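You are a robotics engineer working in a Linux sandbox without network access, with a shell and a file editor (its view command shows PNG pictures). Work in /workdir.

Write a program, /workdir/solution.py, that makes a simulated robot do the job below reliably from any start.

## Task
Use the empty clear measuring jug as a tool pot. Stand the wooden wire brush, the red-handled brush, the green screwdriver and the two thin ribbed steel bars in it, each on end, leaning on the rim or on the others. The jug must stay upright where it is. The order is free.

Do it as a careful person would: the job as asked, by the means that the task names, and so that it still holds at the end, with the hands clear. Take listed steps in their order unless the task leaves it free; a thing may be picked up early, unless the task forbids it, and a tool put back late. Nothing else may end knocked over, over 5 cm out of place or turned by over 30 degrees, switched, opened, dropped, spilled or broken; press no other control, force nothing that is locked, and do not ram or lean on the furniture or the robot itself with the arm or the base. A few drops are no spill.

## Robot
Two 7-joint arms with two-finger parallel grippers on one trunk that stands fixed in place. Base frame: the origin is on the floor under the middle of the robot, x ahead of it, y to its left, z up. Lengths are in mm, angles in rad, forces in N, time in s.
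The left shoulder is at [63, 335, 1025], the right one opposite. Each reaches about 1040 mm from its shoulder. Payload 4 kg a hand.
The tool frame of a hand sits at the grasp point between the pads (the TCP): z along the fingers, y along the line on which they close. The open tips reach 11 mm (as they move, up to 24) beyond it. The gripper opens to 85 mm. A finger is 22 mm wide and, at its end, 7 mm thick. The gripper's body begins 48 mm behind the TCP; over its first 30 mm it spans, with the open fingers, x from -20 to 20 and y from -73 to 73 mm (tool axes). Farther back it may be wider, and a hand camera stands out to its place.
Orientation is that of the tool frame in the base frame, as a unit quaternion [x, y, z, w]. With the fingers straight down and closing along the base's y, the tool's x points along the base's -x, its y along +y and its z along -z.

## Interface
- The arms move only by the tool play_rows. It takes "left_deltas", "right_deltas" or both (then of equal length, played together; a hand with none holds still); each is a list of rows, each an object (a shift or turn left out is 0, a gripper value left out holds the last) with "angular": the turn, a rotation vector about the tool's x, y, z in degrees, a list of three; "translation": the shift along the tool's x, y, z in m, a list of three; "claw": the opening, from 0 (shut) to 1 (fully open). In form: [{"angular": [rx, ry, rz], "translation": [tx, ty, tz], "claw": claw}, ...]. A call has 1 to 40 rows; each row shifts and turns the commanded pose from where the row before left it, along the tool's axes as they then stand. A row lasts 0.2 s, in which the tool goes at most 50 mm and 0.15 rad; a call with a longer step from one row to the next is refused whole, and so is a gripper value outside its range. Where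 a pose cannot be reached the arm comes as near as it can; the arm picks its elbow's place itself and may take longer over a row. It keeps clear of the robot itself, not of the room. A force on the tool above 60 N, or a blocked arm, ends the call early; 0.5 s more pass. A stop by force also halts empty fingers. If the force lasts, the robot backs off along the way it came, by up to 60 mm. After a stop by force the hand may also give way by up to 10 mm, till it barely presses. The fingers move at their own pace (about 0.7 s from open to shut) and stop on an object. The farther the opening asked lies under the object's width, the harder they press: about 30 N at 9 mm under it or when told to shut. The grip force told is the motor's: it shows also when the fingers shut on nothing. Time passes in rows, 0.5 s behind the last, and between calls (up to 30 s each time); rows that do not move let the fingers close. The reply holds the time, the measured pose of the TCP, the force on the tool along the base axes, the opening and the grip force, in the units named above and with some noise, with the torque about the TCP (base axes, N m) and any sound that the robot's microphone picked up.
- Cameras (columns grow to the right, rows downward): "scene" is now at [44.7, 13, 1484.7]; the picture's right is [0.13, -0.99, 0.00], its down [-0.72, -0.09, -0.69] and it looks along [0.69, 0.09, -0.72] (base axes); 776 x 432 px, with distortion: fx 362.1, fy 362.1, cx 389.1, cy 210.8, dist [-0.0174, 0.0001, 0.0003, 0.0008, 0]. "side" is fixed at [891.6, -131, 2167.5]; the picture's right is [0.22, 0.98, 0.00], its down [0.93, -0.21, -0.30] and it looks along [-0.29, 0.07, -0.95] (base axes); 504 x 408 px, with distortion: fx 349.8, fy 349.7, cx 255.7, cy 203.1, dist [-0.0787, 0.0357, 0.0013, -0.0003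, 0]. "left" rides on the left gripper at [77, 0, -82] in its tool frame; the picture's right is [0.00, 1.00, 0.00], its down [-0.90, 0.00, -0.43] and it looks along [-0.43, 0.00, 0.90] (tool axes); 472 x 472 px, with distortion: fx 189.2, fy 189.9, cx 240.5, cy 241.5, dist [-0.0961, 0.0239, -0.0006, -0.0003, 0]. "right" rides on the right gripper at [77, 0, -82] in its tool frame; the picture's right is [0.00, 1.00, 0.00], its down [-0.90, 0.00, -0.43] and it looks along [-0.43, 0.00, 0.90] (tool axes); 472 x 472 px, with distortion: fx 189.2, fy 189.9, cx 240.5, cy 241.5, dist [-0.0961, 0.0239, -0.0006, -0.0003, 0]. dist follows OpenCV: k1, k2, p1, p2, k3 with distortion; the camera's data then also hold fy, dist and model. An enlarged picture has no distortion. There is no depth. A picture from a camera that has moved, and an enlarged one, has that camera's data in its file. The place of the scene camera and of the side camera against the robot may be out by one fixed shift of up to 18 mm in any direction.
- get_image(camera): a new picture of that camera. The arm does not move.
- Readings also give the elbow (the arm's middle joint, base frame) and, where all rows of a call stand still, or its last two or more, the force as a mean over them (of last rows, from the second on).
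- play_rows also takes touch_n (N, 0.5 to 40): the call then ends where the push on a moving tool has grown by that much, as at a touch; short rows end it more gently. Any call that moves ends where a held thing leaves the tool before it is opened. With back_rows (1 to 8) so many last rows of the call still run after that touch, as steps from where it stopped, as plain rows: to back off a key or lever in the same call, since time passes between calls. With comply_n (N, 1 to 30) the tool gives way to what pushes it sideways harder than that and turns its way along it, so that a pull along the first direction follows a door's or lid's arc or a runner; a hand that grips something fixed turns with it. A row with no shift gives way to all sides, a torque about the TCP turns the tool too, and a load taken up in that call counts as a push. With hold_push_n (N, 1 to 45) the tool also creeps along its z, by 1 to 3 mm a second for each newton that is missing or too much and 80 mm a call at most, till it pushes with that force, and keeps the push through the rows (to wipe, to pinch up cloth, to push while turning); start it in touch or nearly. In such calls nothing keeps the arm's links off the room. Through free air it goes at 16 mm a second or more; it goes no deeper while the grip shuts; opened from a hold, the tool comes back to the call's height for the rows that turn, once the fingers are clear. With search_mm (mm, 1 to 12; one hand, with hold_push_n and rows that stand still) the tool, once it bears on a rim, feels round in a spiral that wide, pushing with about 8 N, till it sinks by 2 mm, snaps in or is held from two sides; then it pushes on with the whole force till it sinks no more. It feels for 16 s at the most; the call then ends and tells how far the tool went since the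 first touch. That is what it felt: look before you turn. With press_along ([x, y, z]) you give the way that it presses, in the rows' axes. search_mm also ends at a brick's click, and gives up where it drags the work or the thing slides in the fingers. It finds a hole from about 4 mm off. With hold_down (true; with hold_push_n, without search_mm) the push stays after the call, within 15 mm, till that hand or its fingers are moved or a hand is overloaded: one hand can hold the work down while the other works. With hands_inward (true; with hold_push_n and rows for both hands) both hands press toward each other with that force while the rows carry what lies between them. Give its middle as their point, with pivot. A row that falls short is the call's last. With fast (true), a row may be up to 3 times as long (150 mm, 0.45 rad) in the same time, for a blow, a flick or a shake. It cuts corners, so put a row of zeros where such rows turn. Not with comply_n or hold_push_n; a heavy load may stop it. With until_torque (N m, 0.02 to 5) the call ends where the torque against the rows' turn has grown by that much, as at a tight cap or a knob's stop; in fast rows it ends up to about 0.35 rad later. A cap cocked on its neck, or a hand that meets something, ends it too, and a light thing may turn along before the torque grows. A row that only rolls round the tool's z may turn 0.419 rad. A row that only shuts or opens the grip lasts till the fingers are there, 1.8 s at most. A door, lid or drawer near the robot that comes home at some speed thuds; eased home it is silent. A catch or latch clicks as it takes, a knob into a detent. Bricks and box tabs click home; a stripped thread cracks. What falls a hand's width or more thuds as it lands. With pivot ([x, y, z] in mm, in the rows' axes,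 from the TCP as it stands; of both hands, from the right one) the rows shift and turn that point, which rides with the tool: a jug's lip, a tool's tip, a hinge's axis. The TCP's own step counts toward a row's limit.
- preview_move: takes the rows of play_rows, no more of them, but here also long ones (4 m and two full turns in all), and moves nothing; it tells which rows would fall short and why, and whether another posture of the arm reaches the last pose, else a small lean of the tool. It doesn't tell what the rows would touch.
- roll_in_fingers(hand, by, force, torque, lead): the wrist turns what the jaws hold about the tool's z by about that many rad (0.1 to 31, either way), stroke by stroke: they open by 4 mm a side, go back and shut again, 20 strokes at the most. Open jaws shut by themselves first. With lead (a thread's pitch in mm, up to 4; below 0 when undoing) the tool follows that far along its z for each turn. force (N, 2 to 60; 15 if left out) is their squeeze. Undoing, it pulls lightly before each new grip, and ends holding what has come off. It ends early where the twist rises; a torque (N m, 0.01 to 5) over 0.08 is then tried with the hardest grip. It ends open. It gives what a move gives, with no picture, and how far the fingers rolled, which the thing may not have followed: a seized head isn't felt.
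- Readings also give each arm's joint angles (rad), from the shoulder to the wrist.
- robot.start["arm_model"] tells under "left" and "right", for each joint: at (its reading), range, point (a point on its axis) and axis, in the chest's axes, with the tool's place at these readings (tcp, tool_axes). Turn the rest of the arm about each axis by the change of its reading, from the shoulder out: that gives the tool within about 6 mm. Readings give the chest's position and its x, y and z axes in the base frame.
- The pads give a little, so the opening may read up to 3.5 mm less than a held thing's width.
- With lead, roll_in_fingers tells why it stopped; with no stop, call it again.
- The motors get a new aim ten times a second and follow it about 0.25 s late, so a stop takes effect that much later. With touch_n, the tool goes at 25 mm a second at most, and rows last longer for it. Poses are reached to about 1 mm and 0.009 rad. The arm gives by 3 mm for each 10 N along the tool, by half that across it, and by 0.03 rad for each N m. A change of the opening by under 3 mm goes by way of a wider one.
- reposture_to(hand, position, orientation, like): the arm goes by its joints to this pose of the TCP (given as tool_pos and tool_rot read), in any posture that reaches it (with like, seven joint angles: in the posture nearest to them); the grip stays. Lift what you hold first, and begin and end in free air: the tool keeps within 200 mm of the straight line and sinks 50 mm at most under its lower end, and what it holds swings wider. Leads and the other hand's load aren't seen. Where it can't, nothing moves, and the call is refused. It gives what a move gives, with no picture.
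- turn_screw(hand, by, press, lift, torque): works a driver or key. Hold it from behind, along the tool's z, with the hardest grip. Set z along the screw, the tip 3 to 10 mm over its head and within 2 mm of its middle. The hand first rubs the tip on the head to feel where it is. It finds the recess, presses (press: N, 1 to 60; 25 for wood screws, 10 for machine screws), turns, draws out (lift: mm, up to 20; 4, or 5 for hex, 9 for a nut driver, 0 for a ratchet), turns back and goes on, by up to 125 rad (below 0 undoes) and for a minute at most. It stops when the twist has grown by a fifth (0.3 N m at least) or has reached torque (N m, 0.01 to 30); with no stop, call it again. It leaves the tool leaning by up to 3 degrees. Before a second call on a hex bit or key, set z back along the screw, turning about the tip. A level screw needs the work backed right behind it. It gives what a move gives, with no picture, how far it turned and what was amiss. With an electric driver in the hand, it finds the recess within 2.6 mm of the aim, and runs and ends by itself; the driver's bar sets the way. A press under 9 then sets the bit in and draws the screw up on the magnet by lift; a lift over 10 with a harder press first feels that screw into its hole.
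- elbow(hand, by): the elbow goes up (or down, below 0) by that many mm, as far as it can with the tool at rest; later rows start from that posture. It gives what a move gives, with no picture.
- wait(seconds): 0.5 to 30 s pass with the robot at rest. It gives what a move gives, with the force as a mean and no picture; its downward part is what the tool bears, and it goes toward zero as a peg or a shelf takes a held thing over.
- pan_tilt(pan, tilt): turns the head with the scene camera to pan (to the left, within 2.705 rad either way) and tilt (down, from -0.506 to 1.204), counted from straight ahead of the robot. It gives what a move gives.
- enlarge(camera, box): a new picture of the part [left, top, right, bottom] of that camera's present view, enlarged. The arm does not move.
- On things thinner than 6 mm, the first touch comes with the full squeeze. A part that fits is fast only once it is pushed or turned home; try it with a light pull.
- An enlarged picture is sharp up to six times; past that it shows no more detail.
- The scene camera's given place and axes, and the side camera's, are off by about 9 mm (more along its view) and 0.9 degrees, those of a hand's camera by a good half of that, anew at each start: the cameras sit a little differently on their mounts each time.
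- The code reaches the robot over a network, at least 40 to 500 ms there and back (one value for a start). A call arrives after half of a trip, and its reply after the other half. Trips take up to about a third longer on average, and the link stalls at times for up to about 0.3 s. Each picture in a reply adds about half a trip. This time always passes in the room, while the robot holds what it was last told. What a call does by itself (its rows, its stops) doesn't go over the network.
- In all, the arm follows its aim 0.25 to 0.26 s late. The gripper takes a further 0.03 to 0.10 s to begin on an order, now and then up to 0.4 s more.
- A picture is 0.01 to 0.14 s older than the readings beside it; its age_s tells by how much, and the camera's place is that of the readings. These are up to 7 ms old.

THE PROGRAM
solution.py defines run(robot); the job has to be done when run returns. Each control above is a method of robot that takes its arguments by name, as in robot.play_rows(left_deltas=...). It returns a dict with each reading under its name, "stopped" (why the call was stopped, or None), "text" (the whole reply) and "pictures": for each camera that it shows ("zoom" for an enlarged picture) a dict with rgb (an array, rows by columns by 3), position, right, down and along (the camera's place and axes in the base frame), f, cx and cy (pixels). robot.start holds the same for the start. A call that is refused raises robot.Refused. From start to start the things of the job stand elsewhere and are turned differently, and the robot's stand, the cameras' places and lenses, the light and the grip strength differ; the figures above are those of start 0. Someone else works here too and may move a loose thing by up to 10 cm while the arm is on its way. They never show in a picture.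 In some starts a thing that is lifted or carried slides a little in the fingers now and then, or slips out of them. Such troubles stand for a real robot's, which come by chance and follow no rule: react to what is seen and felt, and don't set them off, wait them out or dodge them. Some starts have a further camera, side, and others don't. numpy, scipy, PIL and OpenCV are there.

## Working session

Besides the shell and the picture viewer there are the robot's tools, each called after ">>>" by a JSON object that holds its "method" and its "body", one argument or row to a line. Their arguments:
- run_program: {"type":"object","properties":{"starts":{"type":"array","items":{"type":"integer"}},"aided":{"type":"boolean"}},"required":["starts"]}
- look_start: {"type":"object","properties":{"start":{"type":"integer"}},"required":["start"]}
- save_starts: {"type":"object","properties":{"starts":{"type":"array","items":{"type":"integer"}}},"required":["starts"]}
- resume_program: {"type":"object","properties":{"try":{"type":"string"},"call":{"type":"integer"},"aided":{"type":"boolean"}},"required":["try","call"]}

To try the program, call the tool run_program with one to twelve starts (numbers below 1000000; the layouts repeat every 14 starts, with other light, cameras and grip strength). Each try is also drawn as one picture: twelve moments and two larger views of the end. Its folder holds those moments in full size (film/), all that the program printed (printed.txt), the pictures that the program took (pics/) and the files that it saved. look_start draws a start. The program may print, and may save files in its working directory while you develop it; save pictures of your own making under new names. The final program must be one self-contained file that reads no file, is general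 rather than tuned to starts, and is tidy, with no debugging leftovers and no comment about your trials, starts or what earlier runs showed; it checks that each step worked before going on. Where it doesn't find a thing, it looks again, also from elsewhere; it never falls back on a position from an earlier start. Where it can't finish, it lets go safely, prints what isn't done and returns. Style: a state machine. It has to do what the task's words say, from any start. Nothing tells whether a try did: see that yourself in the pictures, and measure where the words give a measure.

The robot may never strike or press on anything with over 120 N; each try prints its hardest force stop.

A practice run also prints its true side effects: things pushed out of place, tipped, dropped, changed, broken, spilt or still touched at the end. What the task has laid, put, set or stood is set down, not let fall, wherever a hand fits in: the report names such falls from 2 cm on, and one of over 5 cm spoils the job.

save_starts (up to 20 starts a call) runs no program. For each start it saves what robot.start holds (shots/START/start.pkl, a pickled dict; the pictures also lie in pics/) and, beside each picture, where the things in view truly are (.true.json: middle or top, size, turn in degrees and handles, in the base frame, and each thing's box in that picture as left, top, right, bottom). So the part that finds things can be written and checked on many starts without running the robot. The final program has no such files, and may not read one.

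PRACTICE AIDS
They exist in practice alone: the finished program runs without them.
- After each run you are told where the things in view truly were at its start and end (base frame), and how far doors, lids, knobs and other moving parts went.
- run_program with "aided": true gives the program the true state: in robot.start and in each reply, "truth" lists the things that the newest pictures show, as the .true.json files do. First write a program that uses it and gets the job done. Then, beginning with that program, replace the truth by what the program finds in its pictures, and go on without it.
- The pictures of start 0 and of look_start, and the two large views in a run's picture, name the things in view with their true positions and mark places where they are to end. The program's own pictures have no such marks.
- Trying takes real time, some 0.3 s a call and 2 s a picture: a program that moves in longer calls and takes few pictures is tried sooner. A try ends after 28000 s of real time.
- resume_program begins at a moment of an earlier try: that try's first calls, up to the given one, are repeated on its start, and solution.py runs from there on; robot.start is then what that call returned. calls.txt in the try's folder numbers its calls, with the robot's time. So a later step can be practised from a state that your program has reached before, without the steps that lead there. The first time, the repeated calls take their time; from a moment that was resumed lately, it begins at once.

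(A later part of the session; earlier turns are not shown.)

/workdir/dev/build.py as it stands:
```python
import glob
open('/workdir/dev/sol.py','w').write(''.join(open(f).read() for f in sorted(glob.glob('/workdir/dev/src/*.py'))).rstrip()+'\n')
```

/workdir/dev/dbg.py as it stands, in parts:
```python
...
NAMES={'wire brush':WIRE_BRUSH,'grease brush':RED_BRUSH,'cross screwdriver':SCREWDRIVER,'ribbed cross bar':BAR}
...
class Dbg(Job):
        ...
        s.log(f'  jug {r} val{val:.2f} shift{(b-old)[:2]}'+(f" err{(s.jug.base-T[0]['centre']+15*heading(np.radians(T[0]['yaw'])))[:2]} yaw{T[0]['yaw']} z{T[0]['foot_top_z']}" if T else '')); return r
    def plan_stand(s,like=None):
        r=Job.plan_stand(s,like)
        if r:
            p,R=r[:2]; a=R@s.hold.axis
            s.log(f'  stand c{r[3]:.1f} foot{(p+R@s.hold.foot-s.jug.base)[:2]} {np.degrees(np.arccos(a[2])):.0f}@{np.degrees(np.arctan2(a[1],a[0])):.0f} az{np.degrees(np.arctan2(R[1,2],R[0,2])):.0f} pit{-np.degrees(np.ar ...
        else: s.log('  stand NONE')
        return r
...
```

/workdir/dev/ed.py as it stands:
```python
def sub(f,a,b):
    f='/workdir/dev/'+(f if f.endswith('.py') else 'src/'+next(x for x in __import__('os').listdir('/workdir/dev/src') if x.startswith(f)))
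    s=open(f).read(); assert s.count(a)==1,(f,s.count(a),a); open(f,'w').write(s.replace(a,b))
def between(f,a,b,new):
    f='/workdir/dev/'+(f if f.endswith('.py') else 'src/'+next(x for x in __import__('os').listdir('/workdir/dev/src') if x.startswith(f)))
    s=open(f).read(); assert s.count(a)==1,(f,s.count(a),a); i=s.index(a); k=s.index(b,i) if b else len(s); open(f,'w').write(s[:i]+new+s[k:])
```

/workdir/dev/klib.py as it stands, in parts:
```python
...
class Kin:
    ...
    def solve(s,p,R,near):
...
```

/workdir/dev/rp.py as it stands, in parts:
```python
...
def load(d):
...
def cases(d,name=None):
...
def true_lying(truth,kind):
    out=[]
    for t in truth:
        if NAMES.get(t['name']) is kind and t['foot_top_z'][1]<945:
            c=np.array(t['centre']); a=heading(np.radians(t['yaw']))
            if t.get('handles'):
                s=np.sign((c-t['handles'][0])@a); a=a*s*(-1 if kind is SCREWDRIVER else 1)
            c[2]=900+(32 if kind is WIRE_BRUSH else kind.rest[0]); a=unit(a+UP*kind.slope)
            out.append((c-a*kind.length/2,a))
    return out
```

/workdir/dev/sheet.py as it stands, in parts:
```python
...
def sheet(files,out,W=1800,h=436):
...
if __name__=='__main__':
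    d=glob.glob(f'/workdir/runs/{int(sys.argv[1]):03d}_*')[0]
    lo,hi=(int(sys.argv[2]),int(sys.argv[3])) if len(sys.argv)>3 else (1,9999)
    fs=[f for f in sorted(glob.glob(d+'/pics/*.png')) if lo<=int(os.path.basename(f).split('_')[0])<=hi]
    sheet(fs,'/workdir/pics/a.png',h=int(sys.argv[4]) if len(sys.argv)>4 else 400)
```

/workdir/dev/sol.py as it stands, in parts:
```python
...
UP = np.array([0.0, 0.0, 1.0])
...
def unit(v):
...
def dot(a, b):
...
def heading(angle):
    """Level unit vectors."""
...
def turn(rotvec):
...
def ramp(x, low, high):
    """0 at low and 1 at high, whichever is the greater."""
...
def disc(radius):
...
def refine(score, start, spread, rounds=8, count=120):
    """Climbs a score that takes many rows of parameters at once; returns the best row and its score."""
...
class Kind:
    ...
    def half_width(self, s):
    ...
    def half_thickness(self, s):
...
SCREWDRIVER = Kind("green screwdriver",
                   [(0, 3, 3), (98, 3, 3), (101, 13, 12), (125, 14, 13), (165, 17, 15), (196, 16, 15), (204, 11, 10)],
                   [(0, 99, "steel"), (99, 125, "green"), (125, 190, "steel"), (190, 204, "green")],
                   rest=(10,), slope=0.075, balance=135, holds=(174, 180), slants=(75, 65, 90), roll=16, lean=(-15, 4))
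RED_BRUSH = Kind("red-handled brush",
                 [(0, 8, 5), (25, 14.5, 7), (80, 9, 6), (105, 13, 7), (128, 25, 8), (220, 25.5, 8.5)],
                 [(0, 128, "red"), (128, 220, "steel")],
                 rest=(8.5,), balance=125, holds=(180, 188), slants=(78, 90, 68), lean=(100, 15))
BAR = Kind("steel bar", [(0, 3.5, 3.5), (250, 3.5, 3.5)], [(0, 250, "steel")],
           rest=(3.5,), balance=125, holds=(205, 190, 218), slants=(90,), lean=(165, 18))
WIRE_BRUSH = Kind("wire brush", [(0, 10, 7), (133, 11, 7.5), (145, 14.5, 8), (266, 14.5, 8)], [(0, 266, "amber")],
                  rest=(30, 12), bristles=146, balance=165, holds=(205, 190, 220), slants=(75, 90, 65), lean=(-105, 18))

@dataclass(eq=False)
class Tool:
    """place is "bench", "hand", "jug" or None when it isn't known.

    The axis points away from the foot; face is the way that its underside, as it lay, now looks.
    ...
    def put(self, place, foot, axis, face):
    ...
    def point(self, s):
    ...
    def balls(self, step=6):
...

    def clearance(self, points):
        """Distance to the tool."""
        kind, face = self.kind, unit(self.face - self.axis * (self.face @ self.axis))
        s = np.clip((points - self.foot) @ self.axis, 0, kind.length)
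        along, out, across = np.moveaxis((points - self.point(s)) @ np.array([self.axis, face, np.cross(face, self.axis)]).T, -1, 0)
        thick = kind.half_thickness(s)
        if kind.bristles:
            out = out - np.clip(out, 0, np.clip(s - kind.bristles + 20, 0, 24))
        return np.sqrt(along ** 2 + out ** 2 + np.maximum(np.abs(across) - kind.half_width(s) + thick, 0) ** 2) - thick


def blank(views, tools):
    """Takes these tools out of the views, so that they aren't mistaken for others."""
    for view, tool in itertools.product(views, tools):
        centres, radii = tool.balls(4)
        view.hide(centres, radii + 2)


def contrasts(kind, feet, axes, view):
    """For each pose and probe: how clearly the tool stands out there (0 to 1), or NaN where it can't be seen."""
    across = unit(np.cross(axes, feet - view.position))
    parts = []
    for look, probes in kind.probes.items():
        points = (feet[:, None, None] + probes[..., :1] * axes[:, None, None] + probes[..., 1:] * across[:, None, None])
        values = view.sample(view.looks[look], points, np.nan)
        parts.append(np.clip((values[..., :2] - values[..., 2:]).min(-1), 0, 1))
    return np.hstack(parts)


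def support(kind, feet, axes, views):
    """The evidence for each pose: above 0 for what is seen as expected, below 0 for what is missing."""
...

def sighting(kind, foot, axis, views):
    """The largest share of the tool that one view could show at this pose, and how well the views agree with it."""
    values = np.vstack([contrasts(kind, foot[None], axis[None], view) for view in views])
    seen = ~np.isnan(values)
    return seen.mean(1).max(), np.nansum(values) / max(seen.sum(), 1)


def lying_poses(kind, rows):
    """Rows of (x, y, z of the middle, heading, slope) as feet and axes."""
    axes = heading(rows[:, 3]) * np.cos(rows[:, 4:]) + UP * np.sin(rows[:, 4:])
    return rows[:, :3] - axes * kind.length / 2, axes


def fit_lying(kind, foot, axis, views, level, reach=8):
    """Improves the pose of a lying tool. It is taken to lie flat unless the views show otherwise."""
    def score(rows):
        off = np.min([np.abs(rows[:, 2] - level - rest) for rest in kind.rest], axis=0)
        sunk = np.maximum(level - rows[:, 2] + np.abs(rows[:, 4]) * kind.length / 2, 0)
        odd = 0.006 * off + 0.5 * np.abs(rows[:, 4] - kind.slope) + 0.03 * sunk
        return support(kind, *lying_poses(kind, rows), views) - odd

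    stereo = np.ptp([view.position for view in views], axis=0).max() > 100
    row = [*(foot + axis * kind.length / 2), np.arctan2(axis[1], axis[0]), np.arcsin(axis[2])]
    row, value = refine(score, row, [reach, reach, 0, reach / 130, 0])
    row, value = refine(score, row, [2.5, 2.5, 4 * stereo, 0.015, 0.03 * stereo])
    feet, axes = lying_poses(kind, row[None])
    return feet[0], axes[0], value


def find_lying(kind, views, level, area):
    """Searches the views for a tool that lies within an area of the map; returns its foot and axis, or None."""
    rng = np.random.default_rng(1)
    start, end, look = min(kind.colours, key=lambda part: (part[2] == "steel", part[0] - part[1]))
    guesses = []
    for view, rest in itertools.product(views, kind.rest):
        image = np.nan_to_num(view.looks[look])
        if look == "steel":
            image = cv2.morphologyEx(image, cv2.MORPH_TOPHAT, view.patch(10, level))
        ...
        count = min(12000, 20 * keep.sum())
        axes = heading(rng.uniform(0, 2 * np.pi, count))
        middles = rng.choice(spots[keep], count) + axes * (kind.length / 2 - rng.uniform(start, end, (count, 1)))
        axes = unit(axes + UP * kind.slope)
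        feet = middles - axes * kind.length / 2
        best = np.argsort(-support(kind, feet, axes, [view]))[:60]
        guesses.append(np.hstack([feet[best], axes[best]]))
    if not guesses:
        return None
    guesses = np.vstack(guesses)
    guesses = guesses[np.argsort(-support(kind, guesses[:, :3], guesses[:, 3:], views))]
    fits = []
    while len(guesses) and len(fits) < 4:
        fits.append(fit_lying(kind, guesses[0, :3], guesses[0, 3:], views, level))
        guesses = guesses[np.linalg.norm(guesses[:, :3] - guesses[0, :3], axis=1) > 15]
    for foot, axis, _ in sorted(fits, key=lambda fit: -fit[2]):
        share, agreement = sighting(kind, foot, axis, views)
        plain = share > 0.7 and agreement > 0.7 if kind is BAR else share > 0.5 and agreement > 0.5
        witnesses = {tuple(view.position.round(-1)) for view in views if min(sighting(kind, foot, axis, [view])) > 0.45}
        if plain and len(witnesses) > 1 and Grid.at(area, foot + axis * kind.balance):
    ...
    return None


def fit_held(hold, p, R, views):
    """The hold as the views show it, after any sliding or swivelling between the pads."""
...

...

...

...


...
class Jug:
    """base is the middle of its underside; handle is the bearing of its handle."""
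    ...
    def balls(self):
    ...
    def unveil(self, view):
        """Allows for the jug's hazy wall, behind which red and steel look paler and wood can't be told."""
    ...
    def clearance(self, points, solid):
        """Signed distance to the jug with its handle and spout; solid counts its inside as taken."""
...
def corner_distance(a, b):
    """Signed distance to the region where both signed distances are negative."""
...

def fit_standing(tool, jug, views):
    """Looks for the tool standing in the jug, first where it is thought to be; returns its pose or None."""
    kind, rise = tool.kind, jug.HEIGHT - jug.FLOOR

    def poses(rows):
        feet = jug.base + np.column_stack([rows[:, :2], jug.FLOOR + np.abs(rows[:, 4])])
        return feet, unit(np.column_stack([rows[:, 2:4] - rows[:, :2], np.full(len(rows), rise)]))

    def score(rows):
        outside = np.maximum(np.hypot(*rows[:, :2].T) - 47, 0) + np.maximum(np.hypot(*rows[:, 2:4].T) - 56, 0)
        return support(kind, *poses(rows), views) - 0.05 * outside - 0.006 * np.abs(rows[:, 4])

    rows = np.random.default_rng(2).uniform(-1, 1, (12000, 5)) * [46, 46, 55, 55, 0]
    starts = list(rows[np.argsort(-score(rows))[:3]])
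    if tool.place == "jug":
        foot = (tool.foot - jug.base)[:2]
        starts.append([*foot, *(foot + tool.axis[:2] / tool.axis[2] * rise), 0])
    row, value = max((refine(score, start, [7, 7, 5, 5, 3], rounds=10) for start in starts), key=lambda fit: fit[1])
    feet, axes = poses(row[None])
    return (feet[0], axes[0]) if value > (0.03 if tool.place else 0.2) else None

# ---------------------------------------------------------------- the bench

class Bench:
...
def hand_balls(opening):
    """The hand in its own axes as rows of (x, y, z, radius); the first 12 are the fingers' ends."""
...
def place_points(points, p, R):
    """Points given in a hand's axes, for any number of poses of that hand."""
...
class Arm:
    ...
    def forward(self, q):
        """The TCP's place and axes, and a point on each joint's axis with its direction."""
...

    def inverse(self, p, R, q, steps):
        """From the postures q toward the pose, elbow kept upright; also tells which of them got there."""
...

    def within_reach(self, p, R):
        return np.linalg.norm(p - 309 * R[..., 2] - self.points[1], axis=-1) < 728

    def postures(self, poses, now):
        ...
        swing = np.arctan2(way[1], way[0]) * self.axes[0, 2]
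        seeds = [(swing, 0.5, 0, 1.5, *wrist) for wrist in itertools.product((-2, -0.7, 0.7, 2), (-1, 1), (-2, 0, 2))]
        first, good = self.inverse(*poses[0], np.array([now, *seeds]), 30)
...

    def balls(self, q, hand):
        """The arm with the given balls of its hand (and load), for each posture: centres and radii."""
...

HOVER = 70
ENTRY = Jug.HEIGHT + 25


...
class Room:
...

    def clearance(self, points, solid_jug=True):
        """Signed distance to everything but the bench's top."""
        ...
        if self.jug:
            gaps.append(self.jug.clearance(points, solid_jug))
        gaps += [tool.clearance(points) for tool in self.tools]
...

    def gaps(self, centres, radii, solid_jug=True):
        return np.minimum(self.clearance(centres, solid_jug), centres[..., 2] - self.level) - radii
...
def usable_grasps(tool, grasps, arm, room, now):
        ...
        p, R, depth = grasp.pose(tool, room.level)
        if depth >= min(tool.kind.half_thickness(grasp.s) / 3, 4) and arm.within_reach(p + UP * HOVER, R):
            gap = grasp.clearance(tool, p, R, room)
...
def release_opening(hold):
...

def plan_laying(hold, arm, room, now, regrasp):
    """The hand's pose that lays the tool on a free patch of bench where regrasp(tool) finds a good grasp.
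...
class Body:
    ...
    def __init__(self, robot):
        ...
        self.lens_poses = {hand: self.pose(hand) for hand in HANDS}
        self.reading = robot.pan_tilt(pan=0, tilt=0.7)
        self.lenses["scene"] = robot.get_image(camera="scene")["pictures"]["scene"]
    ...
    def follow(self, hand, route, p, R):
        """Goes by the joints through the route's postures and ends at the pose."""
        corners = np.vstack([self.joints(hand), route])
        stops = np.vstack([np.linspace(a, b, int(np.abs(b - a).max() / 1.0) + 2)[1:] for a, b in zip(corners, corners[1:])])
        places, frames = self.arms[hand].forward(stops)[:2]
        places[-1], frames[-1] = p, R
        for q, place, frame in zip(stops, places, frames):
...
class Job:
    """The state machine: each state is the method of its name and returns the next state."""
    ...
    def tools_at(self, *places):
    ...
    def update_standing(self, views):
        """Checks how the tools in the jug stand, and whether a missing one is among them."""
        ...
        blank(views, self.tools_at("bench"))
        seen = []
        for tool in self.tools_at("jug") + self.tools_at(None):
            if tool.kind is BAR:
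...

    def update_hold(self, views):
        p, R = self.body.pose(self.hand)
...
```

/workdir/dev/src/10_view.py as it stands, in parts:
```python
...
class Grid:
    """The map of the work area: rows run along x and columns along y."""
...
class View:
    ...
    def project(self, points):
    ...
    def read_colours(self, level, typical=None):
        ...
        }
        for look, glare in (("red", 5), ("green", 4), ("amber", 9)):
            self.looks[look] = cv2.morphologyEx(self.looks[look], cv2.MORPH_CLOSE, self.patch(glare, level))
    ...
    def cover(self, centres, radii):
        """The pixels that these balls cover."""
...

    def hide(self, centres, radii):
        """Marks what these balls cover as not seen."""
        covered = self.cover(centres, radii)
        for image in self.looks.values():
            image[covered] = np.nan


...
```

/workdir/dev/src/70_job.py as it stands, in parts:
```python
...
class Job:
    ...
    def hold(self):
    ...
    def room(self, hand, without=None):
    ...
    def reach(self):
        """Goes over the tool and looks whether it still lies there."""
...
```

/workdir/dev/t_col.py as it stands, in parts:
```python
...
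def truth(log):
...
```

```bash
cd /workdir/dev; python - <<'E'
from ed import *
between('30','def fit_standing(tool, jug, views):',None,'''def fit_standing(tool, jug, views):
    """Looks for the tool standing in the jug, by preference as it stood; returns its foot and axis, or None.

    A pose is a row of: where the foot stands, where the axis passes the rim's height, how far the foot is raised.
    """
    kind, rise, stood = tool.kind, jug.HEIGHT - jug.FLOOR, tool.place == "jug"
    before = np.concatenate([(tool.point(s / tool.axis[2]) - jug.base)[:2] for s in (0, rise)] + [[0]]) if stood else 0

    def poses(rows):
        feet = jug.base + np.column_stack([rows[:, :2], jug.FLOOR + np.abs(rows[:, 4])])
        return feet, unit(np.column_stack([rows[:, 2:4] - rows[:, :2], np.full(len(rows), rise)]))

    def score(rows):
        outside = np.maximum(np.hypot(*rows[:, :2].T) - 45, 0) + np.maximum(np.hypot(*rows[:, 2:4].T) - 55, 0)
        moved = stood * (0.001 * np.hypot(*(rows - before)[:, :2].T) + 0.003 * np.hypot(*(rows - before)[:, 2:4].T))
        return support(kind, *poses(rows), views) - 0.05 * outside - 0.006 * np.abs(rows[:, 4]) - moved

    rows = np.random.default_rng(2).uniform(-1, 1, (12000, 5)) * [46, 46, 55, 55, 0]
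    starts = list(rows[np.argsort(-score(rows))[:3]]) + [before] * stood
    row, _ = max((refine(score, start, [7, 7, 5, 5, 3], rounds=10) for start in starts), key=lambda fit: fit[1])
    feet, axes = poses(row[None])
    return (feet[0], axes[0]) if support(kind, feet, axes, views)[0] > (0.03 if stood else 0.25) else None
''')
between('70','        seen = []\n','    def update_hold','''        for tool in sorted(self.tools_at("jug", None), key=lambda tool: (not tool.place, PLAINEST.index(tool.kind))):
            pose = fit_standing(tool, self.jug, views)
            if pose:
                tool.put("jug", *pose, tool.face if tool.place else pose[1] * (1, 1, 0))
                blank(views, [tool])
            elif tool.place:
                tool.doubted = True

''')
sub('20','''

@dataclass(eq=False)
class Tool''','''PLAINEST = (WIRE_BRUSH, SCREWDRIVER, RED_BRUSH, BAR)


@dataclass(eq=False)
class Tool''')
E
python build.py
cat > t_st.py <<'E'
"""Standing fits, chained through a run, against the truth."""
from rp import *
from sheet import sheet
import types
R={}; ims=[]
for d in sorted(glob.glob('/workdir/runs/'+sys.argv[1])):
    mine={}; last=None
    for c in cases(d,'stand'):
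        T=[t for t in c['truth'] if 'jug' in t['name']]
        if not T or T[0]['foot_top_z'][1]>1047 or T[0]['foot_top_z'][1]<1040: break
        key=[t.place for t in c['tools']]
        if key==last: continue
        last=key
        for i,t in enumerate(c['tools']):
            if t.place=='jug' and i in mine: t.foot,t.axis=mine[i]
        j=Job.__new__(Job); j.tools,j.jug=c['tools'],c['jug']; vs=c['mk']()
        Job.update_standing(j,vs); bad=False
        fresh=c['mk']()
        for v in fresh: j.jug.unveil(v)
        for i,t in enumerate(j.tools):
            if t.place!='jug': continue
            mine[i]=t.foot,t.axis; m=t.point(t.kind.length/2)
            TT=[x for x in c['truth'] if NAMES.get(x['name']) is t.kind]
            if not TT: continue
            x=min(TT,key=lambda x:np.linalg.norm(m-x['centre'])); e=m-x['centre']
            top=t.point(t.kind.length)[2]+t.kind.half_width(t.kind.length-5)*np.sqrt(1-t.axis[2]**2)-x['foot_top_z'][1]
            sup=support(t.kind,t.foot[None],t.axis[None],fresh)[0]
            R.setdefault(t.kind.name,[]).append((np.linalg.norm(e),abs(top),sup))
            if np.linalg.norm(e)>(17 if t.kind is WIRE_BRUSH else 9) or t.doubted or abs(top)>9: print(d[-11:],c['n'],t.kind.name,e,'top%.0f sup%.2f'%(top,sup),'DOUBT'*t.doubted); bad=True
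        if bad or (len(sys.argv)>2 and all(t.place=='jug' for t in j.tools)):
            for v in vs:
                im=v.rgb[...,::-1].copy()
                for t in j.tools_at('jug'):
                    for p in v.project(t.point(np.linspace(0,t.kind.length,12))): cv2.circle(im,tuple(p.round().astype(int)),2,[(0,255,0),(0,0,255),(0,255,255),(255,0,0),(255,0,255)][j.tools.index(t)],-1)
                w=im.shape[1]; cv2.putText(im,f'{d[-7:]} {v.n}',(max(w//2-200,0),20),0,.7,(0,255,255),2)
                ims.append(im[:,max(w//2-200,0):w//2+200])
for k,A in R.items(): A=np.array(A); print(k,len(A),'err med/max',np.median(A[:,0]).round(1),A[:,0].max().round(1),'top',np.median(A[:,1]).round(1),A[:,1].max().round(1),'sup min/med',A[:,2].min().round(2),np.median(A[:,2]).round(2))
if ims: sheet(ims[:18],'/workdir/pics/a.png',1700,300)
E
time python t_st.py '011_*' all
```

```text
/011_start0 229 red-handled brush [8.  5.5 2.7] top6 sup0.32 
/011_start0 229 steel bar [18.5 -2.8 -6.4] top-14 sup-0.43 
/011_start0 317 red-handled brush [ 9.8  0.8 -0.8] top3 sup-0.10 
/011_start2 328 red-handled brush [ 3.9 -7.4 -5.7] top-4 sup-0.08 
/011_start2 328 steel bar [ -4.7 -27.    5.2] top10 sup0.07 
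/011_start2 367 red-handled brush [ 3.3 -8.6 -6.4] top-6 sup-0.03 
/011_start2 367 steel bar [ -6.7 -26.8   5.9] top11 sup-0.33 
/011_start3 316 red-handled brush [ 8.4 -5.7 -7.7] top-8 sup-0.29 
/011_start3 316 wire brush [-16.2  -6.5  -3.6] top-6 sup0.45 
/011_start3 361 red-handled brush [ 5.2 -8.6 -8. ] top-9 sup-0.39 
/011_start3 361 wire brush [-12.5  -3.9  -7.7] top-10 sup0.36 
/011_start4 301 green screwdriver [ 199.9 -137.5   82.4] top150 sup-0.76 DOUBT
/011_start4 301 red-handled brush [202.8 -95.1 100. ] top200 sup-0.78 DOUBT
/011_start4 301 wire brush [ 96.6  76.7 102.2] top215 sup-0.32 DOUBT
/011_start4 309 green screwdriver [ 199.9 -137.5   82.4] top150 sup-0.75 DOUBT
green screwdriver 28 err med/max 4.6 256.2 top 0.8 149.9 sup min/med -0.76 0.8
red-handled brush 19 err med/max 3.8 245.3 top 4.3 199.8 sup min/med -0.78 0.49
wire brush 9 err med/max 15.2 160.2 top 5.6 214.8 sup min/med -0.32 0.34
steel bar 9 err med/max 4.1 28.2 top 3.4 14.1 sup min/med -0.43 -0.09
real	0m56.837s
user	0m54.716s
sys	0m2.967s
```

View /workdir/pics/a.png

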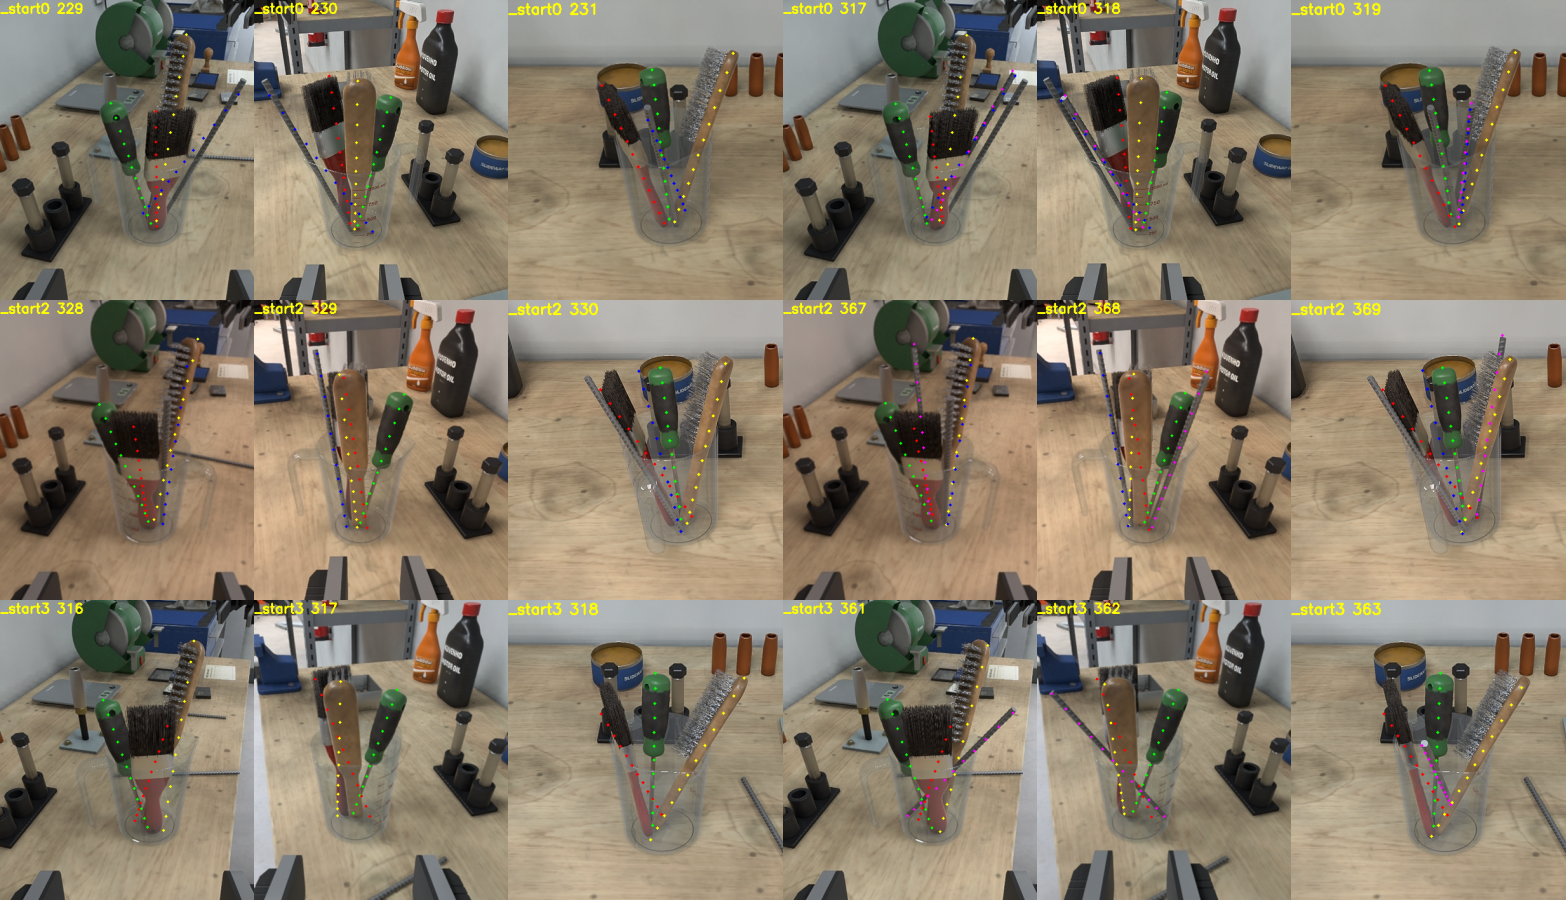

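```bash
cd /workdir/dev; python - <<'E'
from ed import *
sub('10','''    def hide(self, centres, radii):
        """Marks what these balls cover as not seen."""
        covered = self.cover(centres, radii)
        for image in self.looks.values():
            image[covered] = np.nan
''','''    def hide(self, centres, radii, but=()):
        """Marks what these balls cover as not seen, but for what plainly has one of the given looks."""
        covered = self.cover(centres, radii)
        for look, image in self.looks.items():
            image[covered & ~((image > 0.5) & (look in but))] = np.nan
''')
sub('10','''        for look, glare in (''','''        self.looks["amber"] *= 1 - cv2.dilate(self.looks["red"], disc(2))
        for look, glare in (''')
sub('20','''        view.hide(centres, radii + 2)
''','''        view.hide(centres, radii + 2, but=set(OWN_COLOURS) - set(tool.kind.probes))
''')
sub('20','''        parts.append(np.clip((values[..., :2] - values[..., 2:]).min(-1), 0, 1))
''','''        beside = np.nan_to_num(values[..., 2:]) if look in OWN_COLOURS else values[..., 2:]
        parts.append(np.clip((values[..., :2] - beside).min(-1), 0, 1))
''')
sub('20','''PLAINEST =''','''OWN_COLOURS = ("red", "green", "amber")
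PLAINEST =''')
E
python build.py; sed -i 's/if not T or T/if c["n"]>290 and "start4" in d or not T or T/' t_st.py;  python t_st.py '011_*'
```

```text
/011_start0 229 steel bar [18.4 -4.  -6.6] top-14 sup-0.43 
/011_start0 317 steel bar [18.3  8.7 -6. ] top-13 sup-0.10 
/011_start2 328 steel bar [-2.2 -9.6  2.4] top5 sup0.28 
/011_start3 361 wire brush [-12.5  -4.3  -7.5] top-10 sup0.36 
green screwdriver 26 err med/max 4.4 6.8 top 0.7 2.4 sup min/med 0.25 0.89
red-handled brush 18 err med/max 3.1 6.6 top 3.4 8.7 sup min/med -0.09 0.72
wire brush 8 err med/max 13.8 17.0 top 5.3 9.6 sup min/med 0.26 0.38
steel bar 9 err med/max 3.9 21.1 top 2.5 14.4 sup min/med -0.43 0.25
```

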